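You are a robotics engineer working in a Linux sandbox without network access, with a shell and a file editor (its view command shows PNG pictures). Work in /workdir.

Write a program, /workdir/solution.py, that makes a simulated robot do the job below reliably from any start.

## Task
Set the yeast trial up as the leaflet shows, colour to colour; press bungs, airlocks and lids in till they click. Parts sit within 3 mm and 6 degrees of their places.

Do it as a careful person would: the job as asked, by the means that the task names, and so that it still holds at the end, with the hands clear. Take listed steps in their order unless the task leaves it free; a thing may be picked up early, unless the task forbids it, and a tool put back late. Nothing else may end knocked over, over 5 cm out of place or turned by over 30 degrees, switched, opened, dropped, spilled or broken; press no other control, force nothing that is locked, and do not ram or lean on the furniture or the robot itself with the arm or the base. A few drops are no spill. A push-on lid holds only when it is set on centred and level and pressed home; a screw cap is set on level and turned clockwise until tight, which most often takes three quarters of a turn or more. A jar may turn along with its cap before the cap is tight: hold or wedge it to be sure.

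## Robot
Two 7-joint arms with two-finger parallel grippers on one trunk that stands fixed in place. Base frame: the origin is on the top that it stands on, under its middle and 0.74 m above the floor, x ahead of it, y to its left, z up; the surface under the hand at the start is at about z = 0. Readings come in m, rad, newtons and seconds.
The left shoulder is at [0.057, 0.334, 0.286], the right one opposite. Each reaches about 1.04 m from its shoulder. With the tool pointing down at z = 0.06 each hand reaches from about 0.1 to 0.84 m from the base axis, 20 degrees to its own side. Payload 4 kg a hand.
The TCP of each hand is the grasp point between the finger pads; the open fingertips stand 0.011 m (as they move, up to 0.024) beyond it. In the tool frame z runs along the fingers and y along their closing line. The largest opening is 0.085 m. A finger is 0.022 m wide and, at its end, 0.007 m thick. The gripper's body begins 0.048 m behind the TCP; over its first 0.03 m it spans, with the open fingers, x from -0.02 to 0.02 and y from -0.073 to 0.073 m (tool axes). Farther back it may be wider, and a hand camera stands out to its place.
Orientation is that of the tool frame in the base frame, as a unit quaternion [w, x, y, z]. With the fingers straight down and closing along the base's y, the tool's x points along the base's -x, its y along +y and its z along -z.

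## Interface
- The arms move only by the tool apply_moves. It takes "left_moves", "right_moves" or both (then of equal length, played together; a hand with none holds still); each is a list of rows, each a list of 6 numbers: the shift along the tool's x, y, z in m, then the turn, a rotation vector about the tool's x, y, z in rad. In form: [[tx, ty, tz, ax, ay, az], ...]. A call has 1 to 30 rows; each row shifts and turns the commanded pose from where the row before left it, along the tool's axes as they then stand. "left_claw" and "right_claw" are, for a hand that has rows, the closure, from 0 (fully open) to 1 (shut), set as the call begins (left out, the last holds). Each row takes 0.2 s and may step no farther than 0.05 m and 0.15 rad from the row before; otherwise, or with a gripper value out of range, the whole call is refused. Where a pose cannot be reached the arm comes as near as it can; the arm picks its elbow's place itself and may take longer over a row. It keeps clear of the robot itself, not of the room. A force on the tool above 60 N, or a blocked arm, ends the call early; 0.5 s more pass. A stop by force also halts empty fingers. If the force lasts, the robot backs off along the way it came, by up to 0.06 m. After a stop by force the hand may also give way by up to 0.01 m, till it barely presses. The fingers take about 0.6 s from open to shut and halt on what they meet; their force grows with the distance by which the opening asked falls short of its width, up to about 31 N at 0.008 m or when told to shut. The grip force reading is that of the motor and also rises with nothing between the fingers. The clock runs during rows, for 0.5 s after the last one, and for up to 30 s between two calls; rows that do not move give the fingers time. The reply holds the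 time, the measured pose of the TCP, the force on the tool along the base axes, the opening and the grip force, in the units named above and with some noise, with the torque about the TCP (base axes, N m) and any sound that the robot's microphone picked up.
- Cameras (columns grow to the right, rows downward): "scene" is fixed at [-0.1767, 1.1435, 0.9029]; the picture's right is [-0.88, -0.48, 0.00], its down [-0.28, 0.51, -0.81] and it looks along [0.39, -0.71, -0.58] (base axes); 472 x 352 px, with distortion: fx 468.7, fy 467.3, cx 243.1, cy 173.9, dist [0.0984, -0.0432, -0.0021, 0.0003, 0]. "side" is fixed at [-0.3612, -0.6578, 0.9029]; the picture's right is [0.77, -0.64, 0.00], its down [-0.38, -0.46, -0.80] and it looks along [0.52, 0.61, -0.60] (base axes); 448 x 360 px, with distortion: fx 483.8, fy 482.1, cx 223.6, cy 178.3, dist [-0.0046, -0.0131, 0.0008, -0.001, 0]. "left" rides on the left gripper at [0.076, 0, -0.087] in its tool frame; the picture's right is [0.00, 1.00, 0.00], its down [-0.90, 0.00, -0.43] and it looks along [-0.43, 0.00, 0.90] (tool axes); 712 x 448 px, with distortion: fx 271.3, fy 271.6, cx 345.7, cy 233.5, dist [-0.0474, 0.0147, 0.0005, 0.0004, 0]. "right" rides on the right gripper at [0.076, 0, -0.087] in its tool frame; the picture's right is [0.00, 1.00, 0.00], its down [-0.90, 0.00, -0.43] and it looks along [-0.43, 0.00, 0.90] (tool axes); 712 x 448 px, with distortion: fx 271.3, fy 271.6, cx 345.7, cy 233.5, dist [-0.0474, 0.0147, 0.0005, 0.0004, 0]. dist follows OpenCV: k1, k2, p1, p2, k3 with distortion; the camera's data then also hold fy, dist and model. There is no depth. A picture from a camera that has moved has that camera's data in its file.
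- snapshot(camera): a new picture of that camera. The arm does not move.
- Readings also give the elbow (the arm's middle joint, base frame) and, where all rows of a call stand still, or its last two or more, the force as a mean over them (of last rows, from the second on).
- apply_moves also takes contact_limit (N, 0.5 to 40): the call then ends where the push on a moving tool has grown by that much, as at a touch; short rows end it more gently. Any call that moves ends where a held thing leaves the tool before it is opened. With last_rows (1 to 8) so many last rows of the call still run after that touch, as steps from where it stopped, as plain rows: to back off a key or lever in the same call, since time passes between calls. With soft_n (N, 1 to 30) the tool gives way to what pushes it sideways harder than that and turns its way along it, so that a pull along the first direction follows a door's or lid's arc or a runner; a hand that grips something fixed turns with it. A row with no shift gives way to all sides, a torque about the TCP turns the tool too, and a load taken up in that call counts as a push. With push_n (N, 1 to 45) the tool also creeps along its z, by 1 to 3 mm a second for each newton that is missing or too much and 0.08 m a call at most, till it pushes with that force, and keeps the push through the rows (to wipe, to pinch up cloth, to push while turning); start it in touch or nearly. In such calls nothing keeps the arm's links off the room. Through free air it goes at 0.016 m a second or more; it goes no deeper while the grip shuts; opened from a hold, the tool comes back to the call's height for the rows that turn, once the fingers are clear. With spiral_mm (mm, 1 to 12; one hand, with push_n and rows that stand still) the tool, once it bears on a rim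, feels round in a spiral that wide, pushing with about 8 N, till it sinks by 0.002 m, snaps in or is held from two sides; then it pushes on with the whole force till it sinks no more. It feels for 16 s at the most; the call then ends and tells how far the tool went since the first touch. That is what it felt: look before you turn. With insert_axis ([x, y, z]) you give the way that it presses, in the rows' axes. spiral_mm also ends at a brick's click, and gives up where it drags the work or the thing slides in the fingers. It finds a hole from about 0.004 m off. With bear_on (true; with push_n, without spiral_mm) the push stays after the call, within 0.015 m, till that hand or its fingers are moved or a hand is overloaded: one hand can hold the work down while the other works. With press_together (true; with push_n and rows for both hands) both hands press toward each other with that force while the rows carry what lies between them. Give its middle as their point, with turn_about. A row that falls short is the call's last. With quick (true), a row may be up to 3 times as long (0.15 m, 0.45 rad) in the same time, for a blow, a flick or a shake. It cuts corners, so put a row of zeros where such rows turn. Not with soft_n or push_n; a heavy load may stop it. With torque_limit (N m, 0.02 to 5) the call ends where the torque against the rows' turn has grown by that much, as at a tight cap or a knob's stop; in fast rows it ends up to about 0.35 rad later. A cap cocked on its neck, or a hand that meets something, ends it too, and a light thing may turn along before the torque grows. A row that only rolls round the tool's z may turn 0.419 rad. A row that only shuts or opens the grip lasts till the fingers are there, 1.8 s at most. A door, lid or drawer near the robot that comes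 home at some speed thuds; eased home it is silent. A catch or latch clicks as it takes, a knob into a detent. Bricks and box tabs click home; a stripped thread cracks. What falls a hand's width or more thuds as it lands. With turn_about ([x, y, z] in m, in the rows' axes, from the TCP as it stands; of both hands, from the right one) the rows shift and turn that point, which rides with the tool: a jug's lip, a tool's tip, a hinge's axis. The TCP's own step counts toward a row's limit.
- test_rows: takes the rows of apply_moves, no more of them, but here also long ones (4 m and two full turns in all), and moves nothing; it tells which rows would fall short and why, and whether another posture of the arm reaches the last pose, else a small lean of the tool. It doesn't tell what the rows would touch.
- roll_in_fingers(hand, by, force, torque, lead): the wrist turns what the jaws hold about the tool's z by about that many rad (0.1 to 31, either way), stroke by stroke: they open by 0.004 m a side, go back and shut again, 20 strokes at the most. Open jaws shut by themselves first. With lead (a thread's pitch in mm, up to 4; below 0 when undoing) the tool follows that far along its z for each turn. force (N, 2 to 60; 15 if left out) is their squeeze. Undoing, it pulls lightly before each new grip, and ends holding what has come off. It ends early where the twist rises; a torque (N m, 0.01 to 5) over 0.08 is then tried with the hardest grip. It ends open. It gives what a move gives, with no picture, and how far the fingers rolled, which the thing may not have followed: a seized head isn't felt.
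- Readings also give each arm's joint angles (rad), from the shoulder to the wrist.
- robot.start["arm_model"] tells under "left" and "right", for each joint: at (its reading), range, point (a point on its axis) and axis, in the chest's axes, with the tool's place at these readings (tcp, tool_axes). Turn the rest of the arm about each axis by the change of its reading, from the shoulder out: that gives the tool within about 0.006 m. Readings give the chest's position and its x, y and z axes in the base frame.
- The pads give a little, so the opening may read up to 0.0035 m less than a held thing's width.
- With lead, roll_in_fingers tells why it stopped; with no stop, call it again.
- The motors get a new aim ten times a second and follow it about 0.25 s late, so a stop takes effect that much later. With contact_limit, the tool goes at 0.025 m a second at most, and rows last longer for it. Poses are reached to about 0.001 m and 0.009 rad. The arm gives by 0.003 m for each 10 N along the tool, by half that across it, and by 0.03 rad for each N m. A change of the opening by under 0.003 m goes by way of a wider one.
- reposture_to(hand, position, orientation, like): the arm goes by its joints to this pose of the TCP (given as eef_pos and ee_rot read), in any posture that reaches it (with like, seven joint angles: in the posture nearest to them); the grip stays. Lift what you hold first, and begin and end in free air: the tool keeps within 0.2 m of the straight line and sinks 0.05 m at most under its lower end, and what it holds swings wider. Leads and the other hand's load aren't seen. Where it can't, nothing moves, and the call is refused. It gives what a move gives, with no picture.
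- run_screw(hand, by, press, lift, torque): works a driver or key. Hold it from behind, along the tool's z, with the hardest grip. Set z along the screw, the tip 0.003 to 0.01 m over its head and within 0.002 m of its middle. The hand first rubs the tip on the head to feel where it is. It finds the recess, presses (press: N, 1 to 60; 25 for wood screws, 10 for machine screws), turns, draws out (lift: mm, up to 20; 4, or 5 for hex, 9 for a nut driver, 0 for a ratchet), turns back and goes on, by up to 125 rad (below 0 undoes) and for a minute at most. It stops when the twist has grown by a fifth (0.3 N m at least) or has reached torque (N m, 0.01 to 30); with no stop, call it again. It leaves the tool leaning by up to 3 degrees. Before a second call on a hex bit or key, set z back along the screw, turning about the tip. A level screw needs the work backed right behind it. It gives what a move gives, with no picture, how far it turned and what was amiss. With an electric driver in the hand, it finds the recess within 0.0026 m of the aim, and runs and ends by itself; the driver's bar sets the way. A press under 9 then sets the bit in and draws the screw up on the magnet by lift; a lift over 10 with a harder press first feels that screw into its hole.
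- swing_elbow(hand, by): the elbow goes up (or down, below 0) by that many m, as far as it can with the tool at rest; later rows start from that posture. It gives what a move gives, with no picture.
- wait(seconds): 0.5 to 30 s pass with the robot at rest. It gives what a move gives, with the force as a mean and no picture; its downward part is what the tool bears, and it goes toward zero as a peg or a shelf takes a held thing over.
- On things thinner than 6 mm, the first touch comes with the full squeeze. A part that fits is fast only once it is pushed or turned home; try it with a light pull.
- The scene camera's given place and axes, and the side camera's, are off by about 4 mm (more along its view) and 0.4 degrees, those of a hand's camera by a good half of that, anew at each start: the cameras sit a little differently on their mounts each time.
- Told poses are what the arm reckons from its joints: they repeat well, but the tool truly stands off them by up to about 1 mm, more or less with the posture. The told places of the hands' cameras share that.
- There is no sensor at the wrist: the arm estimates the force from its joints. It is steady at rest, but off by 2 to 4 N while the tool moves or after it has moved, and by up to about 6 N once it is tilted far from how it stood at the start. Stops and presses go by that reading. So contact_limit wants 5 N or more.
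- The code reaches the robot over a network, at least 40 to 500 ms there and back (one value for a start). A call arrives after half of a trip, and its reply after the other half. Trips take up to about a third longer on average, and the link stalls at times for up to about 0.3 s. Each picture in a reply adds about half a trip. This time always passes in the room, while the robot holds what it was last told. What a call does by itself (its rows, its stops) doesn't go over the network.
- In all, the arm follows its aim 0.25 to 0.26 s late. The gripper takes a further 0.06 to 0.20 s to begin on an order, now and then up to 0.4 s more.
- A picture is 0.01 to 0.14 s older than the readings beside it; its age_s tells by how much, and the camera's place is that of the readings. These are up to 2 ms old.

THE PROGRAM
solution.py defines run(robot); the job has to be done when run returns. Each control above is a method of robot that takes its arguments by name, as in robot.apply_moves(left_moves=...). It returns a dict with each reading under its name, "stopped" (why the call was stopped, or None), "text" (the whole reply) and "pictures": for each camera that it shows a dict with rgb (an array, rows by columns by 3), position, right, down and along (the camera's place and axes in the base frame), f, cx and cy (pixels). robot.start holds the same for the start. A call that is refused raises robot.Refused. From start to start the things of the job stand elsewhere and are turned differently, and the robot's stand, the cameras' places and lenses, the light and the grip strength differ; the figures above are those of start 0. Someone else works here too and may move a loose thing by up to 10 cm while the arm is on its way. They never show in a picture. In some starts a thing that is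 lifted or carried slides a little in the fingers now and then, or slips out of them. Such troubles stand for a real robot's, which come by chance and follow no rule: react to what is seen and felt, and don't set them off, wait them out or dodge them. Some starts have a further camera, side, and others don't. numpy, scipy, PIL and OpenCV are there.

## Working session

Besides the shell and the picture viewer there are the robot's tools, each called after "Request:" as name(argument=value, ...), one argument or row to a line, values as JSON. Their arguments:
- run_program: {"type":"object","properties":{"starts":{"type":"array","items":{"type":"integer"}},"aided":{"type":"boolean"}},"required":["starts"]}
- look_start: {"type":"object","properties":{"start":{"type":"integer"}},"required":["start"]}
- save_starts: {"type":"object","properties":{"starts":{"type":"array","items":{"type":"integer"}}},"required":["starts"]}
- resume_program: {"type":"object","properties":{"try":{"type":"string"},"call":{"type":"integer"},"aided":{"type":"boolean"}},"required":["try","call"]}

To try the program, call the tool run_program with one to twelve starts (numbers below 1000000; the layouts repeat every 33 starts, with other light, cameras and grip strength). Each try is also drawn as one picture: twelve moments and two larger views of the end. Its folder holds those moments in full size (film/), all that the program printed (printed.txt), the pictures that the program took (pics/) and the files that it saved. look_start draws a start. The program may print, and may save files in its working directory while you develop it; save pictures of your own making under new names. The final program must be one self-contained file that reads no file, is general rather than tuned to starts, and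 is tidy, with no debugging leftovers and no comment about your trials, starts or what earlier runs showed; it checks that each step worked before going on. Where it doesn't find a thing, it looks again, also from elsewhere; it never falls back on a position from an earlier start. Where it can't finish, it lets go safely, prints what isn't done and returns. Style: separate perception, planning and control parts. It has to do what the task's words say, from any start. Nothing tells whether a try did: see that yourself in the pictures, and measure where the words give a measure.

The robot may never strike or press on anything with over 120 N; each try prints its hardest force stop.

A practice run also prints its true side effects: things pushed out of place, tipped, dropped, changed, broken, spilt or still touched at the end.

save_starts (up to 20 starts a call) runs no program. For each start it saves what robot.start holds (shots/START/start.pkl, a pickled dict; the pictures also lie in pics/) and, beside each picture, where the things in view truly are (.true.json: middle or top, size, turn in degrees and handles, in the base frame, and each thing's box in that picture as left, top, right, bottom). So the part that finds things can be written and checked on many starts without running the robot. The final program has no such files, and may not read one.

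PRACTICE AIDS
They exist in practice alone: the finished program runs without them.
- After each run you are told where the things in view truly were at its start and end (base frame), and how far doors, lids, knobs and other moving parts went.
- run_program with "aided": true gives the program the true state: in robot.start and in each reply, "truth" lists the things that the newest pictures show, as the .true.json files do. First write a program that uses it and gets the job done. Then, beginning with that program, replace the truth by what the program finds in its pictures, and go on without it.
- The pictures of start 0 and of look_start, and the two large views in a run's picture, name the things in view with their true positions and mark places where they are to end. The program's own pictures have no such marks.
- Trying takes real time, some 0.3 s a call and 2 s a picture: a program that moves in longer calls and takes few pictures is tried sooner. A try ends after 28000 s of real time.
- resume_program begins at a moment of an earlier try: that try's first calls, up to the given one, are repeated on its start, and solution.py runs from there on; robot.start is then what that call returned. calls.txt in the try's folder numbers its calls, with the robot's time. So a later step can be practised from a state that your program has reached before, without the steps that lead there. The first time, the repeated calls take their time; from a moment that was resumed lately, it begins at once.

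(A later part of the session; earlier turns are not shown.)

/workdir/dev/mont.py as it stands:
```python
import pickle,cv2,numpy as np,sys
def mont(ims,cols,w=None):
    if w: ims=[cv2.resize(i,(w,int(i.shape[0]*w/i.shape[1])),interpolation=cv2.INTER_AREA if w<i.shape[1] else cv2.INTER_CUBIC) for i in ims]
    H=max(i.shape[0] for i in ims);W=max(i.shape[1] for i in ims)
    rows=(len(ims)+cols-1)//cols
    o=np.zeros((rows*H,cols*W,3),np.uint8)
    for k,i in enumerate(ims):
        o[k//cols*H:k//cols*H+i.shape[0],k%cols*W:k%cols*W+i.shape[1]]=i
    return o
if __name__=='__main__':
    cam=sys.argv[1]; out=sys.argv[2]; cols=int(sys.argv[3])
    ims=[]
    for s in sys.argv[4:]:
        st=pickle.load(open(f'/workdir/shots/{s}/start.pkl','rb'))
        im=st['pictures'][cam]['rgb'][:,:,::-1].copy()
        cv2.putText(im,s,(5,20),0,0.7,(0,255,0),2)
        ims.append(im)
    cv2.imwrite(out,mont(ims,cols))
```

```bash
cd /workdir; cat src/b3_eyes.py src/b1_pictures.py
```

```text
def read_holder(views, bench, solids):
    """The colours of the labels on the holder's front, from the left."""
    patch = np.array([(-0.0465, y, z) for y in np.linspace(-0.03, 0.03, 13) for z in np.linspace(0.02, 0.042, 6)])
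    seen = np.zeros((3, 3))
    for index, view in itertools.product(range(3), views):
        points = transform(bench.pose, patch + (1 - index) * Bench.HOLE_PITCH * Y)
        facing = -unit(view.eye - points[0]) @ bench.pose[:3, 0]
        looks = view.pixels(view.looks, points[view.sees(points, solids)])
        seen[index] += max(facing - 0.15, 0) * looks[:, :PALE].sum(axis=0) / (255 * len(patch))
    # Labels that are hidden leave the order that the leaflet shows, which is that of COLOURS.
    order = max(itertools.permutations(range(3)), key=lambda order: (seen + 0.02 * np.eye(3))[range(3), order].sum())
    return tuple(COLOURS[k] for k in order)


class Eyes:
    """Takes pictures with the hand cameras and keeps the scene up to date with them."""

    # What is plain to see comes first and is then left out.  A bell may look like a bit of anything.
    SEARCH_ORDER = [*itertools.product((0.46, 0.34), ("bottle", "airlock", "lid", "bung")), (0.42, "bell")]

    def __init__(self, body, arms, scene):
        self.body, self.arms, self.scene = body, arms, scene
        self.mounts, self.wood = {}, {}

    def shot(self, hand):
        """A picture, the tool pose that goes with it, and what of the robot is in its way."""
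        picture, other = self.body.picture(hand), other_hand(hand)
        tool = frame(picture["position"], picture["along"], picture["right"]) @ invert(CAMERA_MOUNT)
        tool[:3, 3] = self.body.pose(hand)[:3, 3]
        occluders = (gripper_solids(tool, self.body.opening(hand)) + CAMERA_POST
                     + [arm.column() for arm in self.arms.values()]
                     + self.arms[other].solids(self.body.joints(other))
                     + self.arms[hand].solids(self.body.joints(hand))[:1])
        return picture, tool, occluders

    def calibrate(self, hand, shots):
        """Find the camera's true place and its colour cast from shots with open fingers."""
        mount, support = find_mount([picture for picture, _, _ in shots])
        self.mounts[hand] = mount if support > 0.3 else CAMERA_MOUNT
        self.wood[hand] = wood_chroma([View(picture, tool @ mount, occluders) for picture, tool, occluders in shots])

    def view(self, hand, shot=None):
        picture, tool, occluders = shot or self.shot(hand)
        view = View(picture, tool @ self.mounts[hand], occluders)
        view.tool = tool
        view.classify(self.wood[hand])
        return view

    def discover(self, views, around=None, radius=1.0):
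        """Search the views for the parts that are missing, and add those that are found."""
        search = Search(views, self.scene.bench, self.scene.parts, around, radius)
        for least_support, kind in self.SEARCH_ORDER:
            if self.scene.missing(kind):
                self.scene.parts += search.find(kind, self.scene.missing(kind), least_support)

    def vanished(self, view, but=()):
        """The loose parts that this view should show and doesn't."""
        gone = []
        for part in self.scene.loose():
            if part in but or norm(part.middle - view.eye) > 0.4:
                continue
            others = [other for other in self.scene.parts if other is not part]
            fitter = Fitter([view], self.scene.bench, [other for other in others if norm(other.middle - view.eye) < 0.5])
            if fitter.evidence.visible(part.kind, part.pose) > 0.6 and not fitter.confirms(part):
                gone.append(part)
        return gone

    def refit(self, part, view):
        """Fit a loose part anew with a closer view.  Tells whether it is still about there."""
        others = [other for other in self.scene.parts if other is not part and norm(other.middle - part.middle) < 0.25]
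        pose, support = Fitter([view], self.scene.bench, others).settle(part.kind, part.colour, part.pose, (14, 6, 3))
        if support < 0.3:
            return False
        shift = norm(Part(part.kind, part.colour, pose).middle - part.middle)
        part.views = [view] + (part.views[:13] if shift < 0.005 else [])
        fitter = Fitter(part.views, self.scene.bench, others)
        part.pose, support = fitter.settle(part.kind, part.colour, pose, (4, 3))
        part.pose = fitter.right_way_round(part)
        return support > 0.3 and fitter.match(part.kind, part.colour, part.pose) > 0.3

    def orient(self, part, views):
        """Settle which way round a loose part is, with these further views of it."""
        part.views = views + part.views
        others = [other for other in self.scene.parts if other is not part]
        part.pose = Fitter(part.views, self.scene.bench, others).right_way_round(part)

    def in_hand(self, part, view, expected):
        """The pose on the tool of the part between the fingers, and how plainly it shows.
        The pads centre it and leave it free to slide along them.  A long part may swing, too;
        a short one shows too little to tell a swing from a slide."""
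        outline, tool = part_outline(part.kind, part.colour), view.tool
        expected, long = tool @ expected, part.shape.long
        ends = np.outer([0, part.shape.length], Z)
        pivot = np.clip((tool[:3, 3] - expected[:3, 3]) @ expected[:3, 2], 0, part.shape.length) * Z
        shift, swing = ((0.003, 0.0004, 0.003), 0.1) if long else ((0.0002, 0.0003, 0.001), 0.005)
        spread = covariance(shift, (0.005, swing, 0.005), tool[:3, :3])

        def slide(pose):
            return norm(transform(pose, ends) - transform(expected, ends)).mean()

        def fit(start, freedom, reaches):
            """Gives a rating, in which a slide counts as unlikely, and the pose."""
            pose = align(start, outline, [view], pivot, spread * freedom ** 2, reaches)[0]
            return view.outline_strength(outline, pose) - 0.1 * np.tanh(slide(pose) / 0.006), pose
        fits = [fit(expected, 0.1, (3, 2)), fit(expected, 0.3, (6, 3, 2)), fit(expected, 1, (8, 4, 2))]
        if max(rating for rating, _ in fits) < 0.7:
            swings = (-0.2, 0, 0.2) if long else (0,)
            fits += [fit(shifted(turned(expected, swing * tool[:3, 1], tool[:3, 3]), by * tool[:3, 2]),
                         0.3 if long else 1, (6, 3, 2)) for swing in swings for by in np.linspace(-0.009, 0.009, 7)]
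        rating, pose = max(fits, key=lambda result: result[0])
        if long and slide(pose) > 0.0015:
            pose = fit(pose, 1.5, (4, 3, 2, 2))[1]
        return invert(tool) @ pose, rating

    def refit_stack(self, part, views, hiding=()):
        """Measure the topmost part of a stack.  Gives the share of its outline that is found."""
        hiding = [*hiding, self.scene.bench.holder, *(solid for other in self.scene.parts
                                                      if other.placed and other is not part and other.kind != "bell"
                                                      and (part.kind, other.placed) != ("bell", part.placed)
                                                      for solid in other.solids())]
        top = part.shape.length * Z
        expected = frame(part.top * [1, 1, 0] + (Bench.HOLE_FLOOR + part.shape.seat) * Z)
        spread = covariance([0.003, 0.003, 0.001], [0.015, 0.015, 0.015])
        outline = part_outline(part.kind, part.colour, hiding)
        pose, support = align(part.pose, outline, views, top, spread, (8, 4, 2), expected)
        if support > 0.25:
            part.pose = pose
        return support

    def refit_holder(self, views, hiding):
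        """The holder's pose as these views have it, which is how their hand has to go."""
        bench = self.scene.bench
        hiding = [*hiding, *(solid for part in self.scene.parts if part.placed for solid in part.solids())]
        pose, support = align(bench.pose, holes_outline(hiding), views, Bench.HOLDER_TOP * Z,
                              covariance([0.002, 0.002, 0.001], [1e-5, 1e-5, 0.005]), (6, 3, 2))
        self.support = support
        return pose if support > 0.25 else bench.pose


# =============================================================================
# Perception
# =============================================================================

PALE, ANY = 3, -1    # after the three colours: the channel for clear plastic, and for none
OPPONENTS = np.array([[0.33, 0.33, 0.33], [1.2, 0, -1.2], [0.9, -1.8, 0.9]], np.float32).T


def ramp(value, low, high):
    return np.clip((value - low) / (high - low), 0, 1)


def chroma(rgb):
    """Log ratios red over green and green over blue, which shade hardly changes."""
    logs = np.log(rgb.astype(np.float32) + 6)
    return logs[..., :2] - logs[..., 1:]


def gripper_solids(tool, opening):
    """What the gripper hides from its own camera."""
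    side, tip = opening / 2, fingertip_reach(opening)
    solids = [Solid.box(tool, (-0.03, -0.075, -0.1), (0.022, 0.075, -0.037))]
    for mirror in (tool, tool @ frame(np.zeros(3), Z, -X)):
        solids += [Solid.box(mirror, (-0.012, side + 0.001, tip - 0.04), (0.012, side + 0.014, tip)),
                   Solid.box(mirror, (-0.02, side + 0.002, -0.06), (0.02, side + 0.038, tip - 0.036))]
    return solids


class View:
    """A hand camera's picture, rid of distortion, and what each of its pixels looks like."""

    def __init__(self, picture, camera, occluders=()):
        self.focal = np.array([picture["f"], picture.get("fy", picture["f"])])
        self.centre = np.array([picture["cx"], picture["cy"]])
        matrix = np.vstack([np.column_stack([np.diag(self.focal), self.centre]), Z])
        self.size = np.array(picture["rgb"].shape[1::-1])
        maps = cv2.initUndistortRectifyMap(matrix, np.array(picture.get("dist", np.zeros(5))), None,
                                           matrix, self.size.tolist(), cv2.CV_32FC1)
        rgb = cv2.remap(picture["rgb"], *maps, cv2.INTER_CUBIC, borderMode=cv2.BORDER_REPLICATE)
        self.rgb = cv2.GaussianBlur(rgb, (0, 0), 0.6)
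        self.camera = camera
        self.occluders = list(occluders)
        self.looks = None

    @property
    def eye(self):
        return self.camera[:3, 3]

    def project(self, points):
        """Pixel positions, and whether they lie in the picture."""
        local = (points - self.eye) @ self.camera[:3, :3]
        pixels = local[..., :2] / np.maximum(local[..., 2:], 1e-3) * self.focal + self.centre
        return pixels, (local[..., 2] > 0.02) & np.all((pixels > 1) & (pixels < self.size - 2), axis=-1)

    def sees(self, points, solids=()):
        seen = self.project(points)[1]
        for solid in (*self.occluders, *solids):
            seen &= ~solid.hides(self.eye, points)
        return seen

    def pixels(self, picture, points):
        """What a picture like this view's has at these points, all of which lie in it."""
        column, row = np.round(self.project(points)[0]).astype(int).T
        return picture[row, column]

    def paint(self, mask, points, value):
        """Fill the convex outline of the points."""
        points = points[(points - self.eye) @ self.camera[:3, 2] > 0.015]
        if len(points) > 2:
            pixels = np.round(self.project(points)[0]).astype(np.int32)
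            cv2.fillConvexPoly(mask, cv2.convexHull(pixels), value)

    def area(self, shown, hidden):
        """Mask of the pixels that show one of the first solids and none of the others."""
        mask = np.zeros(self.rgb.shape[:2], np.uint8)
        for solid in shown:
            self.paint(mask, solid.hull(), 1)
        for solid in (*self.occluders, *hidden):
            self.paint(mask, solid.hull(), 0)
        return cv2.erode(mask, np.ones((3, 3), np.uint8))

    def classify(self, wood):
        """Rate each pixel as red, yellow, blue and pale, given the chroma of bare wood."""
        red_green, green_blue = np.moveaxis(chroma(self.rgb) - wood, -1, 0)
        warmth = red_green + green_blue
        red = ramp(red_green - 0.5 * green_blue, 0.22, 0.5)
        yellow = ramp(green_blue - 0.5 * red_green, 0.14, 0.36)
        blue = ramp(-warmth, 0.66, 0.95) * (1 - red)
        pale = ramp(-warmth, 0.1, 0.28) * (1 - np.maximum(red, blue))
        self.looks = (255 * np.dstack([red, yellow, blue, pale])).astype(np.uint8)

    def slopes(self):
        """How the colour changes to the right and downward, as a share of the brightness."""
        rgb = self.rgb.astype(np.float32)
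        level = cv2.blur(rgb.mean(axis=2), (9, 9))[..., None] + 20
        return [cv2.Sobel(rgb @ OPPONENTS, cv2.CV_32F, *way, scale=0.25) / level for way in ((1, 0), (0, 1))]

    def outline_strength(self, outline, pose):
        """How plainly (0 to 1) edges run along the outline of a body at this pose.  Those that
        run down the picture count less, since the fingers have such edges, too."""
        points, outward, _ = outline(pose, self)
        if len(points) < 10:
            return 0.0
        pixels = self.project(points)[0]
        x, y = unit(self.project(points + 0.001 * outward)[0] - pixels).T[..., None]
        right, down = (cv2.remap(slope, pixels[None].astype(np.float32), None, cv2.INTER_LINEAR)[0]
                       for slope in self.slopes)
        strength = np.maximum(norm(x * right + y * down) - 1.5 * norm(y * right - x * down), 0)
        return np.average(strength / (strength + 0.04), weights=0.15 + y[:, 0] ** 2)

    def edges_near(self, points, outward, channels, reach):
        """Edges that cross the lines through the points: offsets in pixels, their weights,
        and the size of a pixel.  An edge counts more if its channel fades outward."""
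        pixel = (points - self.eye) @ self.camera[:3, 2] / self.focal[0]
        steps = np.arange(-reach - 2, reach + 3)
        spots = self.project(points[:, None] + (pixel[:, None] * outward)[:, None] * steps[:, None])[0]
        spots = spots.astype(np.float32)
        rgb = cv2.remap(self.rgb, spots, None, cv2.INTER_LINEAR, borderMode=cv2.BORDER_REPLICATE)
        rgb = rgb.astype(np.float32)
        contrast = norm((rgb[:, 2:] - rgb[:, :-2]) @ OPPONENTS) / (rgb.mean(axis=(1, 2))[:, None] + 20)
        before, here, after = contrast[:, :-2], contrast[:, 1:-1], contrast[:, 2:]
        peak = (here > before) & (here >= after)
        offsets = steps[2:-2] + peak * 0.5 * (after - before) / np.maximum(2 * here - before - after, 1e-6)
        fades = np.full(here.shape, 0.3)
        if self.looks is not None:
            looks = cv2.remap(self.looks, spots, None, cv2.INTER_LINEAR, borderMode=cv2.BORDER_REPLICATE)
            looks = looks[np.arange(len(points)), :, channels] / 255
            fades = np.where(channels[:, None] == ANY, fades, ramp(looks[:, :-4] - looks[:, 4:], -0.05, 0.6))
        return offsets, peak * ramp(here, 0.04, 0.22) * (0.1 + 0.9 * fades), pixel


def align(pose, outline, views, about, spread, reaches=(8, 3), expected=None):
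    """Move a pose till its outline lies on the edges in the views.

    outline(pose, view) gives the visible points, their outward directions and channels.
    spread is how far the expected pose is trusted: a 6 x 6 covariance of its shift and its
    turn about a point of the body.  Gives the pose and the share of its outline that is found.
    """
    expected = pose if expected is None else expected
    prior = np.linalg.inv(spread)
    support = 0.0
    for reach in reaches:
        pivot = transform(pose, about[None])[0]
        found = []
        for view in views:
            points, outward, channels = outline(pose, view)
            if len(points) > 3:
                offsets, weights, pixel = view.edges_near(points, outward, channels, reach)
                rates = np.hstack([outward, np.cross(points - pivot, outward)]) / pixel[:, None]
                found.append((offsets, weights, rates))
        if not found:
            return pose, 0.0
        offsets, weights, rates = (np.concatenate(column) for column in zip(*found))
        back = np.append(transform(expected, about[None])[0] - pivot,
                         rotation_vector(expected[:3, :3] @ pose[:3, :3].T))
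        change = np.zeros(6)
        for blur in np.geomspace(0.6 * reach, 0.2 * reach, 8):
            near = weights * np.exp(-0.5 * ((offsets - (rates @ change)[:, None]) / blur) ** 2)
            total = near.sum(axis=1)
            trust = total / (total + 0.25)
            targets = dot(near, offsets) / (total + 1e-9)
            weighted = rates.T * trust / (0.5 + blur) ** 2
            change = np.linalg.solve(weighted @ rates + prior, weighted @ targets + prior @ back)
        pose = shifted(turned(pose, change[3:], pivot), change[:3])
        support = trust.mean() / 0.8
    return pose, support


def covariance(shift, turn, axes=np.eye(3)):
    """Spread of a pose from the standard deviations along, and about, these axes."""
    out = np.zeros((6, 6))
    out[:3, :3] = axes * np.square(shift) @ axes.T
    out[3:, 3:] = axes * np.square(turn) @ axes.T
    return out


def pad_outline(tool, view):
    """The sharp edges of the two pads of the open gripper, as an outline of the tool."""
    front, rear, tip, root = 0.011, -0.0108, 0.011, -0.0263
    face, seam, back = 0.0426, 0.0442, 0.0493
    segments = np.array([[(front, face, tip), (rear, face, tip)],
                         [(rear, face, tip), (rear, face, root)],
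                         [(front, seam, tip), (front, seam, root)],
                         [(front, back, tip), (front, back, root)],
                         [(front, seam, root), (front, back, root)],
                         [(rear, face, root), (rear, face + 0.003, root)]])
    a, b = transform(tool, np.vstack([segments, segments * [1, -1, 1]])).transpose(1, 0, 2)
    points = a + np.linspace(0.2, 0.85, 10)[:, None, None] * (b - a)
    outward = unit(np.cross(b - a, points - view.eye))
    return points.reshape(-1, 3), outward.reshape(-1, 3), np.full(points.size // 3, ANY)


def find_mount(pictures):
    """Where a hand's camera really sits on the tool, from pictures of its open fingers."""
    views = [View(picture, CAMERA_MOUNT) for picture in pictures]
    eye = CAMERA_MOUNT[:3, 3]
    spread = covariance([0.003] * 3, [0.002] * 3)
    guesses = np.array(list(itertools.product((-0.003, 0, 0.003), repeat=3)))
    fits = [align(frame(guess), pad_outline, views[:3], eye, spread, (6, 3), np.eye(4)) for guess in guesses]
    tool = max(fits, key=lambda fit: fit[1])[0]
    tool, support = align(tool, pad_outline, views, eye, spread, (3, 2), np.eye(4))
    return invert(tool) @ CAMERA_MOUNT, support
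```

```bash
cd /workdir; cat dev/lg.sh dev/hooks.py dev/wrap.py dev/common.py; dev/lg.sh 026_start87 15 70
```

```text
#!/bin/bash
# lg.sh run from to : log lines between two call numbers
awk -v a=$2 -v b=$3 '{n=substr($2,2)+0; if(n>=a&&n<=b) print}' /workdir/runs/$1*/log.txt | sed -E 's/^ *[0-9.]+ #/#/; s/  +/ /g; s/apply_moves stopped in //; s/: the force on the tool changed by as much as was asked[^[]*/ touch /; s/\.0([],])/\1/g; s/, /,/g' | cut -c1-${W:-150}
CAP=[16,2000]; _run=run; ST=dict(truth=None,n=0,shot=0,job=None)
LOG=open('log.txt','w') if os.getcwd()!='/workdir' else sys.stdout
def log(*a):
    j=ST['job']; print(f"{j.body.readings['time_s']:6.1f} #{ST['n']}" if j else '',*a,file=LOG,flush=True)
def mm(v): return (np.array(v)*1000).round(1).tolist()
class Spy:
    def __init__(s,r): s.r=r; s.start=r.start; s.Refused=r.Refused
    def __getattr__(s,name):
        def f(**k):
            if len(ST.get('sb',[]))>CAP[0] or ST['job'] and ST['job'].body.readings['time_s']>CAP[1]: raise KeyboardInterrupt('dev cap')
            try: rep=getattr(s.r,name)(**k)
            except s.Refused as e: log('  REFUSED',name,str(e)[:200]); raise
            ST['n']+=1
            if rep.get('truth'): ST['truth']=rep['truth']
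            if rep.get('stopped'):
                h='left' if 'left_moves' in k or k.get('hand')=='left' else 'right'
                log('  STOPPED',name,rep['stopped'][:90].replace('; the commanded pose is now the measured one',''),mm(rep[h+'_eef_pos']),'F',np.round(rep[h+'_wrist_force']).tolist(),'q',np.round(rep[h+'_joint angles'],2).tolist())
            if name!='snapshot':
                with open('calls.pkl','ab') as f: pickle.dump((ST['n'],name,k,{a:b for a,b in rep.items() if a not in('pictures','truth')}),f)
            for l in rep['text'].splitlines():
                if l.startswith('heard'): log('  ',l)
                if 'leant' in l: log('  LEANT',l); ST.setdefault('sb',[]).append(f"{l}@{ST['n']}")
            return rep
        return f
def true_of(kind,colour,near):
    c=[t for t in ST['truth'] or [] if kind_of(t['name'])==kind and (kind=='bell' or colour_of(t['name'])==colour)]
    return min(c,key=lambda t:norm(np.array(t['centre'])-near)) if c else None
def err(p):
    t=true_of(p.kind,p.colour,p.middle)
    return f"err{mm(p.middle-t['centre'])} tilt{np.degrees(np.arccos(np.clip(p.axis[2],-1,1))):.0f}/{t['tilt']}" if t else f"at{mm(p.middle)} tilt{np.degrees(np.arccos(np.clip(p.axis[2],-1,1))):.0f}"
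def nm(p): return f'{(p.colour or "-")[0]}-{p.kind}'
def hook(cls,name,after=None,before=None):
    f=getattr(cls,name)
    def g(self,*a,**k):
        if before: before(self,*a,**k)
        r=f(self,*a,**k)
        if after: after(self,r,*a,**k)
        return r
    setattr(cls,name,g)
def _shot(s,r,hand):
    p=dict(r[0]); p['rgb']=cv2.imencode('.jpg',p['rgb'],[cv2.IMWRITE_JPEG_QUALITY,97,cv2.IMWRITE_JPEG_SAMPLING_FACTOR,0x111111])[1]; j=ST['job']
    rec=dict(n=ST['n'],hand=hand,pic=p,tool=r[1],occ=[(o.pose,o.half,o.round) for o in r[2]],truth=ST['truth'],mount=s.mounts.get(hand),wood=s.wood.get(hand),width=s.body.opening(hand),
        bench=s.scene.bench and s.scene.bench.pose,parts=[(q.kind,q.colour,q.pose,q.placed) for q in s.scene.parts],load=[(q.kind,q.colour,h) for q,h in j.mover.loads.values()])
    with open('shots.pkl','ab') as f: pickle.dump(rec,f)
hook(Eyes,'shot',_shot)
hook(Eyes,'calibrate',lambda s,r,h,sh:log('mount',h,len(sh),mm(s.mounts[h][:3,3]-CAMERA_MOUNT[:3,3]),s.wood[h].round(2)))
def _disc(s,r,views,*a):
    log('discover',len(views),[f'{nm(p)} {err(p)} m{p.score:.2f} s{p.support:.2f}' for p in s.scene.parts if p not in ST['old']],'MISSING',[(k,s.scene.missing(k)) for k in STEPS if s.scene.missing(k)])
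hook(Eyes,'discover',_disc,lambda s,*a:ST.update(old=list(s.scene.parts)))
hook(Eyes,'refit',lambda s,r,p,v:log('  refit',nm(p),r,err(p)))
hook(Eyes,'vanished',lambda s,r,*a:r and log('  VANISHED',[nm(p)+err(p) for p in r]))
def _inh(s,r,p,v,e):
    r,sc=r; log('  hand',nm(p),f's{sc:.2f}','d',mm((r-e)[:3,3]),f'{np.degrees(np.cross(e[:3,2],r[:3,2])[1]):.1f}deg',err(Part(p.kind,p.colour,v.tool@r)))
hook(Eyes,'in_hand',_inh)
hook(Eyes,'refit_stack',lambda s,r,p,v,*a:log('  stack',nm(p),len(v),f's{r:.2f}','top',mm(p.top),err(p)))
hook(Eyes,'refit_holder',lambda s,r,*a:log('  holder',f's{s.support:.2f}',mm(r[:3,3])))
def _att(s,p,t,c=None):
    H=invert(p.pose)@t.take; log(f"== {nm(p)} {t.hand} {'FIT '+str(c) if t.final else 'DOWN'} c{t.cost:.1f} phi{np.degrees(np.arctan2(-H[2,0],-H[2,2])):.0f} h{H[2,3]*1000:.0f} lean{np.degrees(np.arccos(-t.take[2,2])):.0f} w{t.width*1000:.0f}/{t.span*1000:.0f}",mm(p.middle),f'cpu{time.process_time():.0f}')
hook(Job,'attempt',None,_att)
def _save(j,*a):
    st=dict(n=ST['n'],model={k:ST['start'][k] for k in('arm_model','chest axes','chest position')},bench=j.scene.bench.pose,order=j.scene.order,parts=[(q.kind,q.colour,q.pose,q.placed) for q in j.scene.parts],
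        mounts=j.eyes.mounts,wood=j.eyes.wood,parked=j.mover.parked,aim=j.body.aim)
    pickle.dump(st,open(f"state{ST['n']}.pkl",'wb'))
hook(Job,'attempt',None,_save)
def _resume(robot,path):
    st=pickle.load(open(path,'rb')); robot.start.update(st['model']); ST['n']=st['n']
    def survey(j):
        j=ST['job']
        j.scene.bench=Bench(st['bench']); j.scene.order=st['order']; j.scene.parts=[Part(*p) for p in st['parts']]
        j.body.sounds=['snap']*sum(bool(p[3]) and p[0] in Hands.PRESSES for p in st['parts'])
        j.eyes.mounts,j.eyes.wood,j.mover.parked,j.body.aim=st['mounts'],st['wood'],st['parked'],st['aim']
    Lookout.survey=survey
Job.note=lambda s,e:(log('SETBACK',e,[nm(p) for p in e.lost]),ST.setdefault('sb',[]).append(f"{e}@{ST['n']}"))
hook(Body,'grip',lambda s,r,h,o:o==0 and log('  grip',mm(r)))
hook(Body,'reposture',lambda s,r,h,*a:log('  reposture',h,r))
hook(Hands,'_insert',lambda s,r,h,p,home:(log('  insert',nm(p),r,'off',mm(s.body.pose(h)[:3,3]-home[:3,3]),'F',s.body.force(h).round(0).tolist()),r or ST.setdefault('sb',[]).append('blocked '+p.kind)))
hook(Mover,'steady',lambda s,r,h,g:log('  steady',mm(s.body.pose(h)[:3,3]-g[:3,3])))
hook(Hands,'_press',lambda s,r,h,k,c:log('  press',k,r,'lag',mm(s.body.lag(h)),'F',s.body.force(h).round(0).tolist(),'w',mm(s.body.opening(h))))
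hook(Hands,'press_again',lambda s,r,p:(log('  AGAIN',nm(p),r),ST.setdefault('sb',[]).append(f'again {nm(p)} {r}')))
hook(Job,'__init__',lambda s,r,rb:ST.update(job=s))
hook(Lookout,'survey',lambda s,r:log('bench',mm(s.scene.bench.pose[:3,3]),s.scene.order))
Body.force=lambda s,h:np.array(s.readings[h+'_wrist_force'])
def _work(s):
    try: _w(s)
    except (ArithmeticError,LookupError,ValueError,cv2.error): traceback.print_exc(file=LOG); print(traceback.format_exc()[-600:]); raise
_w=Job.work; Job.work=_work
hook(Fitter,'right_way_round',lambda s,r,p:r is not p.pose and log('  FLIPPED',nm(p),mm(p.middle),r[:3,2].round(2)))
def run(robot):
    t0=time.time()
    if robot.start['time_s']>1: _resume(robot,open('/workdir/dev/resume.txt').read().strip())
    ST['start']=robot.start
    try: _run(Spy(robot))
    except KeyboardInterrupt: print('CAPPED')
    except Exception: traceback.print_exc(file=LOG); print(traceback.format_exc()[-600:])
    print(f'wall{time.time()-t0:.0f} cpu{time.process_time():.0f}',ST.get('sb',''))
# development wrapper: runs the sources with logging
import sys,os
os.environ['OPENBLAS_NUM_THREADS']='1'
sys.path.insert(0,'/workdir/dev')
from common import text,time,pickle,kind_of,colour_of,true_axes
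import linecache,traceback
_t=text(); linecache.cache['<src>']=(len(_t),None,_t.splitlines(True),'<src>'); exec(compile(_t,'<src>','exec'))
cv2.setNumThreads(1)
exec(open('/workdir/dev/hooks.py').read())
import sys,pickle,glob,json,time,os
sys.path.insert(0,'/workdir/dev')
import numpy as np,cv2
from mont import mont
np.set_printoptions(precision=4,suppress=True,linewidth=160)
def source(*pre):
    import linecache
    t=text(*pre); linecache.cache['<src>']=(len(t),None,t.splitlines(True),'<src>'); return compile(t,'<src>','exec')
def text(*pre):
    return ''.join(open(f).read() for f in sorted(glob.glob('/workdir/src/*.py'),key=lambda f:f.replace('_','0',1) if f.split('/')[-1][1]=='_' else f) if not pre or os.path.basename(f).startswith(pre))
def kind_of(n):
    if 'holder' in n or 'leaflet' in n: return None
    for k,w in(('bottle','bottle'),('bung','bung'),('airlock','footed'),('bell','bell'),('lid','lid')):
        if w in n: return k
def colour_of(n): return next((c for c in('red','yellow','blue') if n.startswith(c)),None)
def true_axes(t):
    a=np.radians(t['yaw']+90); b=np.radians(t['tilt']); u=np.array([np.cos(a),np.sin(a),0])
    return [s*u*np.sin(b)+np.array([0,0,np.cos(b)]) for s in(1,-1)]
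def holder_xy(s):
    from list2 import load
    T=load(s%33); h=[t for t in T if 'holder' in t['name']]
    if h: return np.array(h[0]['centre'][:2])
    c=[t for t in T if 'leaflet' in t['name']][0]['centre']
    return np.array([round((c[0]-.235)/.05)*.05,round((c[1]-.03)/.05)*.05+.03])
#24 mount left 5 [0.9,0.8,-1.8] [0.29 0.47]
#26 discover 12 ['r-bottle err[1.3,0.2,-0.8] tilt0/0 m0.87 s0.66','y-bottle err[1.3,0.5,0.2] tilt90/90 m0.64 s0.81','b-bottle err[1.4,0.3,-0.6] tilt0/
#26 bench [351.2,80.3,-0] ('red','yellow','blue')
#26 == r-airlock right DOWN c2.7 phi75 h12 lean33 w7/7 [447.1,-0.3,28] cpu11
#28 reposture right True
#30 refit r-airlock True err[1.2,-0.2,-0] tilt90/90
#32 refit r-airlock True err[0.5,-1.2,-0.1] tilt90/90
#34 STOPPED row 4 (right hand) touch [448.5,31.5,50.7] F [1,0,2] q [1.12,0.74,0.18,2,1.42,0.32,-1.11]
#34 SETBACK the fingers met something ['r-airlock']
#41 discover 3 ['r-airlock err[0.1,0.2,-0.1] tilt90/90 m0.89 s0.77'] MISSING []
#41 == y-bottle left FIT yellow c1.0 phi45 h72 lean45 w57/57 [380.3,605.5,28.2] cpu20
#44 refit y-bottle True err[0.7,0.3,0.3] tilt90/90
#46 refit y-bottle True err[0.2,0.2,0.3] tilt90/90
#49 grip 55.2
#51 hand y-bottle s0.80 d [-2,-0.1,1.9] -1.2deg err[-0.1,0.1,-0.1] tilt89/90
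#53 hand y-bottle s0.85 d [-0.1,-0.1,0.1] -0.1deg err[-0.1,0.5,-0.6] tilt0/1
#55 hand y-bottle s0.86 d [-0,-0.1,0] -0.0deg err[-0.1,1.1,-0.4] tilt0/1
#55 holder s0.33 [350.8,80,-0.4]
#57 hand y-bottle s0.87 d [0,0,-0] 0.0deg err[0.5,0.3,-0.3] tilt0/1
#57 holder s0.35 [350.5,81,-1.3]
#62 steady [0.2,0.2,0.1]
#65 STOPPED row 7 (left hand) touch [351,73.1,92.4] F [-2,-1,-4] q [0.95,0.93,-0.12,1.44,0.45,1.5,0.31]
#65 insert y-bottle True off [0.4,0.1,1.5] F [-2,-1,-4]
#68 stack y-bottle 1 s0.66 top [351.5,78.8,154] err[0.3,0.7,-1.5] tilt1/0
#68 == r-bottle right FIT red c0.2 phi15 h142 lean15 w32/32 [193.3,342.2,79.2] cpu23
```

```bash
cd /workdir; ls runs/026_start87/ | head -50; cat dev/pc.py; cat dev/v2.py; python3 dev/pc.py 026_start87 30 36
```

```text
calls.pkl
calls.txt
film
film.png
log.txt
pics
printed.txt
shots.pkl
solution.py
state123.pkl
state152.pkl
state180.pkl
state209.pkl
state26.pkl
state41.pkl
state68.pkl
state97.pkl
# print calls: pc.py run from to
from rp import *
for n,name,k,r in loadall(rdir(sys.argv[1])+'/calls.pkl'):
    if int(sys.argv[2])<=n<=int(sys.argv[3]):
        h='left' if 'left_moves' in k or k.get('hand')=='left' else 'right'
        print(n,name,len(k.get(h+'_moves',[])),k.get(h+'_claw'),k.get('contact_limit'),(np.array(r[h+'_eef_pos'])*1000).round(1),'w',round(r[h+'_gripper_width']*1000,1),'g',r[h+'_gripper_force'],'F',np.round(r[h+'_wrist_force']),(r['stopped'] or '')[:50],[l for l in r['text'].splitlines() if l.startswith('heard')])
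# crops of all views that see a point: v2.py run x y z nmin nmax
from rp import *
R=shots(sys.argv[1]); pt=np.array([float(a) for a in sys.argv[2:5]])/1000; a,b=int(sys.argv[5]),int(sys.argv[6]); out=[]
H=int(os.environ.get('H',45)); ZM=int(os.environ.get('ZM',3)); C=int(os.environ.get('C',5)); N=int(os.environ.get('N',5))
V=[view_of(x) for x in R if a<=x['n']<=b]
V=sorted([v for v in V if v.sees(pt[None])[0]],key=lambda v:norm(v.eye-pt))[:N]
top=[];bot=[]
for v in V:
    im,M=crop(v,pt,H,ZM); cv2.putText(im,str(v.rec['n']),(5,20),0,.7,(0,255,0),2); top.append(im); bot.append(crop(v,pt,H,ZM,lookimg(v))[0])
rows=[]
for i in range(0,len(top),C):
    for L in (top,bot) if not os.environ.get('NOL') else (top,):
        r=L[i:i+C]; rows.append(np.hstack(r+[r[0]*0]*(min(C,len(top))-len(r))))
cv2.imwrite('/workdir/dev/'+os.environ.get('O','a')+'.png',np.vstack(rows))
31 apply_moves 3 None None [429.4  30.2  77.1] w 16.3 g 0.1 F [-0.  0.  0.]  []
33 apply_moves 3 None 10 [440.7  30.6  57.5] w 16.3 g 0.0 F [ 0. -2.  0.]  []
34 apply_moves 4 None 10 [448.5  31.5  50.7] w 16.3 g 0.1 F [1. 0. 2.] stopped in row 4 (right hand): the force on the to []
35 apply_moves 4 None None [408.9  26.9 108.7] w 16.3 g 0.1 F [ 0. -2.  1.]  []
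36 apply_moves 13 0.0 None [420.7  72.4 264.1] w 85.2 g 0.1 F [-1.  0. -2.]  []
```

```bash
cd /workdir; cat dev/t44.py; cat dev/t50.py; cat dev/mock.py | head -120; cat src/c1_kinematics.py
```

```text
# take costs now / with finished stacks, for all hard parts
from mock import *
for n in map(int,sys.argv[1:]):
    m=Mock(n); B=m.true.bench; j=Job(m); sc=j.scene; sc.bench=B; out=[]
    sc.parts=[Part(kind_of(t['name']),colour_of(t['name']),true_pose(t,B,0)) for t in load(n%33) if kind_of(t['name'])]
    for p in sc.parts:
        if p.kind=='bottle' or not (B.holder.distance(p.middle)<.09 or p.middle[0]<.15 or p.middle[0]>B.pose[0,3]+.08): continue
        earlier=[o for o in sc.parts if STEPS.index(o.kind)<=STEPS.index(p.kind)]
        sc.ghosts=sc.finished_stacks(); later=j.planner.take_cost(p,p.pose,earlier); sc.ghosts=[]
        if later>1.5:
            now=j.planner.take_cost(p,p.pose); r=((p.middle-B.pose[:3,3])*1000).round().astype(int)
            out.append(f"{nm(p)}{r.tolist()} t{np.degrees(np.arccos(p.axis[2])):.0f} a{np.degrees(np.arctan2(p.axis[1],p.axis[0])):.0f} {now:.1f}/{later:.1f}")
    print(n,'; '.join(out),flush=True)
from mock import *
n=int(sys.argv[1]); m=Mock(n); B=m.true.bench; j=Job(m); sc=j.scene; sc.bench=B
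sc.parts=[Part(kind_of(t['name']),colour_of(t['name']),true_pose(t,B,int(sys.argv[2]))) for t in load(n%33) if kind_of(t['name'])]
print(B.pose[:3,3])
p=[q for q in sc.parts if q.kind=='airlock' and q.colour=='yellow'][0]
print(p.pose[:3,3],p.top,p.axis)
sc.parts=[q for q in sc.parts if not(q.kind=='lid' and q.colour=='yellow')]
pl=j.planner
print('shut in',pl.gets_shut_in(p),pl.take_cost(p,p.pose))
low, high, radius = max(p.shape.blocks, key=lambda block: block[2])
pivot = p.pose[:3, 3] + (low + high) / 2 * p.axis
for skew in np.radians([20, -20, 32, -32, 44, -44]):
    pose = turned(p.pose, skew * Z, pivot)
    span = (2 * radius + PAD_WIDTH * abs(np.sin(skew))) / np.cos(skew) + 0.004
    print(np.degrees(skew),span,pl.room_for(p,pose),[c.min() for c,_ in pl.takes(p,pose,span=span).values()])
t=pl.into_the_open(p); print(t and (t.cost,t.span))
from common import *
from list2 import load
exec(source())
FLIPS={9:1}
def true_pose(t,B,flip):
    k=kind_of(t['name']); a=true_axes(t)[flip]
    if k=='lid' and t['tilt']>5:
        u=max([X,-X,Y,-Y],key=lambda a:B.board.distance(np.array(t['centre'])*[1,1,0]+a*[.02,.02,0])); b=np.radians(t['tilt']); a=u*np.sin(b)+Z*np.cos(b)
    return frame(np.array(t['centre'])-a*SHAPES[k].length/2,a)
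def nm(p): return f'{(p.colour or "-")[0]}-{p.kind}'
class Refused(Exception): pass
class Mock:
    Refused=Refused
    def __init__(s,n):
        s.start=pickle.load(open(f'/workdir/shots/{n%33}/start.pkl','rb')); s.arms={h:Arm(s.start,h) for h in HANDS}
        s.q={h:np.array(s.start[h+'_joint angles']) for h in HANDS}; s.open=dict(left=.085,right=.085); s.t=0; s.n=0; s.rep=0; s.width=0; s.notes=[]
        s.aim={h:Body.pose(type('B',(),dict(readings=s.start))(),h) for h in HANDS}; s.true=Scene(); s.true.bench=Bench(frame([*holder_xy(n),0])); s.least=1
    def reply(s,text=''):
        r=dict(text=text,stopped=None,time_s=s.t); s.n+=1
        for h in HANDS:
            P=s.aim[h]; v=cv2.Rodrigues(P[:3,:3])[0].ravel()
            r.update({h+'_eef_pos':P[:3,3].copy(),h+'_ee_rot':np.append(np.cos(norm(v)/2),np.sin(norm(v)/2)*unit(v)),h+'_joint angles':s.q[h],h+'_gripper_width':s.open[h],h+'_gripper_force':30,h+'_wrist_force':np.zeros(3),h+'_moment':np.zeros(3)})
        return r
    def check(s,h,Q):
        sol=s.true.bench.room+s.true.bench.stand+CAMERA_POST+s.arms[other_hand(h)].solids(s.q[other_hand(h)])
        s.least=min(s.least,s.job.planner.gap(h,np.array(Q),HAND_SPHERES,sol).min())
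    def apply_moves(s,**k):
        h='left' if 'left_moves' in k else 'right'; Q=[]
        if h+'_claw' in k: s.open[h]=max(.085*(1-k[h+'_claw']),s.width if k[h+'_claw']>.99 else 0); s.t+=.8
        for r in k[h+'_moves']:
            D=frame(r[:3]); D[:3,:3]=rotation_matrix(np.array(r[3:])); P=s.aim[h]@D
            q,ok=s.arms[h].solve(s.q[h],P[None])
            if not ok[0] and separation(s.arms[h].forward(q)[0][0],P)[0]>.004: s.notes.append('SHORT'); break
            s.aim[h],s.q[h]=P,q[0]; Q.append(q[0]); s.t+=max(.2,norm(np.array(r[:3]))/.025*('contact_limit' in k))
        s.t+=.9
        if Q: s.check(h,Q)
        return s.reply('heard: snap' if k.get('contact_limit',0)>12 else '')
    def reposture_to(s,hand,position,orientation,like):
        s.check(hand,np.linspace(s.q[hand],like,20)); s.t+=2+np.abs(s.q[hand]-like).max()*1.5; s.rep+=1
        s.q[hand]=np.array(like); s.aim[hand]=Body.pose(type('B',(),dict(readings={hand+'_ee_rot':orientation,hand+'_eef_pos':position}))(),hand); return s.reply()
class MV:
    def __init__(s,tool): s.tool=tool; s.occluders=[]; s.eye=(tool@CAMERA_MOUNT)[:3,3]
def play(n,flip=0,edit=None):
    m=Mock(n); B=m.true.bench; T=[Part(kind_of(t['name']),colour_of(t['name']),true_pose(t,B,flip)) for t in load(n%33) if kind_of(t['name'])]
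    if edit: edit(T,B)
    G=globals(); G['find_bench']=lambda v:B; G['read_holder']=lambda *a:COLOURS
    shots=[]
    def shot(s,h): m.t+=.5; shots.append(h); return s.body.pose(h)
    def disc(s,*a): s.scene.parts+=[p for p in T if p not in s.scene.parts]
    Eyes.shot=shot; Eyes.calibrate=lambda *a:0; Eyes.view=lambda s,h,sh=None:MV(s.shot(h) if sh is None else sh); Eyes.discover=disc
    for k,f in dict(vanished=lambda *a:[],refit=lambda *a:True,in_hand=lambda s,p,v,e:(e,1),refit_stack=lambda s,p,v:len(v),refit_holder=lambda s,*a:B.pose,orient=lambda *a:0,surprises=lambda *a:[]).items(): setattr(Eyes,k,f)
    Hands._press=lambda s,h,k,c:(s.body.sounds.append('snap'),True)[1]
    class J(Job):
        def attempt(s,p,t,c=None):
            m.width=t.width; H=invert(p.pose)@t.take
            if not t.final or t.cost>2.5: m.notes.append(f"{nm(p)} {t.hand[0]} {'fit' if t.final else 'down'} c{t.cost:.1f} phi{np.degrees(np.arctan2(-H[2,0],-H[2,2])):.0f} lean{np.degrees(np.arccos(-t.take[2,2])):.0f}"+(' SKEW%.0f'%(t.span*1000))*int(t.span>t.width))
            return Job.attempt(s,p,t,c)
        def note(s,e): m.notes.append(f'SETBACK {e}')
    t0=time.process_time(); j=m.job=J(m)
    try: j.work()
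    except (Stuck,Setback) as e: m.notes.append(f'STUCK {e}')
    import io,contextlib
    with contextlib.redirect_stdout(io.StringIO()) as o: j.finish()
    print(n,f'cpu{time.process_time()-t0:.0f} t{m.t:.0f} rep{m.rep} gap{m.least*1000:.0f}','; '.join(m.notes[:14]),'' if o.getvalue().startswith('The trial') else o.getvalue()[:60],flush=True)
if __name__=='__main__':
    for n in sys.argv[1:]: play(int(n),int(os.environ.get('FLIP',0)))
# =============================================================================
# Planning
# =============================================================================


def finger_spheres(opening):
    """Spheres (x, y, z, radius) in the tool frame that stand for the fingers and their links."""
    side, tip = opening / 2, fingertip_reach(opening)
    rows = [(x, side + y, tip, 0) for x in (-0.011, -0.004, 0.004, 0.011) for y in (0, 0.007)]
    rows += [(x, side + y, tip - back, 0) for x in (-0.011, 0.011) for y in (0, 0.012) for back in (0.007, 0.02)]
    rows += [(x, side + 0.007, tip - back, 0.007) for x in (-0.005, 0.005) for back in (0.012, 0.024, 0.036)]
    joint = np.array([0, side + 0.018, tip - 0.053, 0.013])
    knuckle = np.array([0, *(np.interp(opening, (0, 0.048, 0.085), values) for values in
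                             ((0.048, 0.054, 0.055), (-0.064, -0.076, -0.087))), 0.014])
    links = np.linspace(joint, knuckle, 3)
    rows += [*links, *(link + (x, 0.005, 0, -0.005) for link in links for x in (-0.008, 0.008))]
    rows += [(x, side + 0.002, tip - 0.052, 0.01) for x in (-0.01, 0.01)]
    return np.vstack([rows, np.array(rows) * [1, -1, 1, 1]])


HAND_SPHERES = np.array([
    (0, -0.022, -0.08, 0.022), (0, 0, -0.08, 0.022), (0, 0.022, -0.08, 0.022),                  # palm
    (0, 0, -0.115, 0.042), (0, 0, -0.15, 0.046), (0, 0, -0.19, 0.05), (0, 0, -0.23, 0.05),      # wrist
    (0.082, 0, -0.1, 0.026), (0.05, 0, -0.118, 0.022), (-0.037, 0, -0.1, 0.026),                # camera
    (0.05, -0.022, -0.175, 0.036), (0.05, 0.022, -0.175, 0.036)])


class Arm:
    """Kinematics of one arm.  The methods work on whole batches of postures."""

    LINK_RADIUS = 0.06

    def __init__(self, start, hand):
        model = start["arm_model"][hand]
        chest = np.array(start["chest axes"], float)
        origin = np.array(start["chest position"])
        self.zero = np.array(model["at"])
        self.low, self.high = np.array(model["range"]).T
        self.points = np.array(model["point"]) @ chest + origin
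        self.axes = unit(np.array(model["axis"]) @ chest)
        tool_axes = np.array(model["tool_axes"]) @ chest
        self.tool = frame(np.array(model["tcp"]) @ chest + origin, tool_axes[2], tool_axes[0])
        self.skews = np.array([np.cross(np.eye(3), axis) for axis in self.axes])
        self.foot = self.points[0] * [1, 1, 0]
        self.rest = np.array([0, 0.35, 0, 1.5, 0, 1.3, 0])

    def forward(self, q):
        """Tool poses, and a point on each joint's axis with that axis."""
        change = np.atleast_2d(q) - self.zero
        sin, cos = np.sin(change)[..., None, None], np.cos(change)[..., None, None]
        turns = np.eye(3) + sin * self.skews + (1 - cos) * (self.skews @ self.skews)
        pose = np.tile(np.eye(4), (len(change), 1, 1))
        points, axes = np.empty((2, len(change), 7, 3))
        for i in range(7):
            points[:, i] = pose[:, :3, :3] @ self.points[i] + pose[:, :3, 3]
            axes[:, i] = pose[:, :3, :3] @ self.axes[i]
            pose[:, :3, :3] = pose[:, :3, :3] @ turns[:, i]
            pose[:, :3, 3] = points[:, i] - pose[:, :3, :3] @ self.points[i]
        return pose @ self.tool, points, axes

    def solve(self, q, goals, rounds=6, any_roll=False):
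        """Postures near q for these poses, by least joint motion, and which were reached."""
        q = np.array(np.broadcast_to(q, (len(goals), 7)))
        for i in range(rounds + 1):
            pose, points, axes = self.forward(q)
            if any_roll:
                turn = np.cross(pose[:, :3, 2], goals[:, :3, 2])
                turn = unit(turn) * angle_between(pose[:, :3, 2], goals[:, :3, 2])[:, None]
            else:
                turn = rotation_vector(goals[:, :3, :3] @ np.swapaxes(pose[:, :3, :3], 1, 2))
            error = np.hstack([goals[:, :3, 3] - pose[:, :3, 3], turn])
            if i == rounds or np.all(np.abs(error) < 2e-4):
                break
            rates = np.concatenate([np.cross(axes, pose[:, None, :3, 3] - points), axes], axis=2)
            square = np.swapaxes(rates, 1, 2) @ rates + 0.02 ** 2 * np.eye(6)
            step = (rates @ np.linalg.solve(square, error[..., None]))[..., 0]
            q += step * np.minimum(1, 0.4 / (np.abs(step).max(axis=1, keepdims=True) + 1e-9))
            q[:, :6] = np.clip(q[:, :6], self.low[:6], self.high[:6])
        if any_roll:
            roll = np.arctan2(dot(np.cross(pose[:, :3, 0], goals[:, :3, 0]), axes[:, 6]),
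                              dot(pose[:, :3, 0], goals[:, :3, 0]))
            q[:, 6] = (q[:, 6] + roll + np.pi) % (2 * np.pi) - np.pi
        return q, (norm(error) < 0.002) & (self.room(q) > 0.04)

    def posture(self, goals):
        """The elbow-up postures for these poses, and which were reached."""
        return self.solve(self.rest, goals, rounds=20, any_roll=True)

    def follow(self, q, poses):
        """The postures that one arm passes as it tracks the poses, or None where it can't."""
        postures = []
        for pose in poses:
            q, reached = self.solve(q, pose[None])
            if not reached[0]:
                return None
            postures.append(q[0])
        return np.array(postures)

    def alike(self, a, b):
        """Whether two postures for one pose have the elbow and the wrist about the same."""
        elbows = self.forward([a, b])[1][:, 3]
        return norm(elbows[0] - elbows[1]) < 0.07 and np.abs(a - b)[3:].max() < 0.45

    def room(self, q):
        """How far the nearest joint is from its limit; a stretched elbow counts as one."""
        return np.minimum(np.minimum(q - self.low, self.high - q).min(axis=-1), q[..., 3] - 0.25)

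    def link_centres(self, points):
        """Centres of spheres along the upper arm, the forearm and the wrist."""
        spans = ((1, 3, (0.45, 0.63, 0.82)), (3, 5, (0, 0.2, 0.4, 0.6, 0.8)), (5, 6, (0, 0.35)))
        return np.stack([points[:, a] + share * (points[:, b] - points[:, a])
                         for a, b, shares in spans for share in shares], axis=1)

    def column(self):
        return Solid.rod(self.foot, self.foot + 0.34 * Z, 0.052)

    def solids(self, q):
        """The arm with its hand, as an obstacle."""
        (pose,), (points,), _ = self.forward(q)
        tcp, along = pose[:3, 3], pose[:3, 2]
        links = [Solid.rod(points[a] - 0.05 * unit(points[b] - points[a]),
                           points[b] + 0.05 * unit(points[b] - points[a]), self.LINK_RADIUS)
                 for a, b in ((1, 3), (3, 5))]
        return links + [Solid.rod(points[5], tcp - 0.1 * along, self.LINK_RADIUS),
                        Solid.box(pose, (-0.06, -0.078, -0.21), (0.105, 0.078, -0.045)),
                        Solid.box(pose, (-0.02, -0.075, -0.05), (0.02, 0.075, 0.026))]
```

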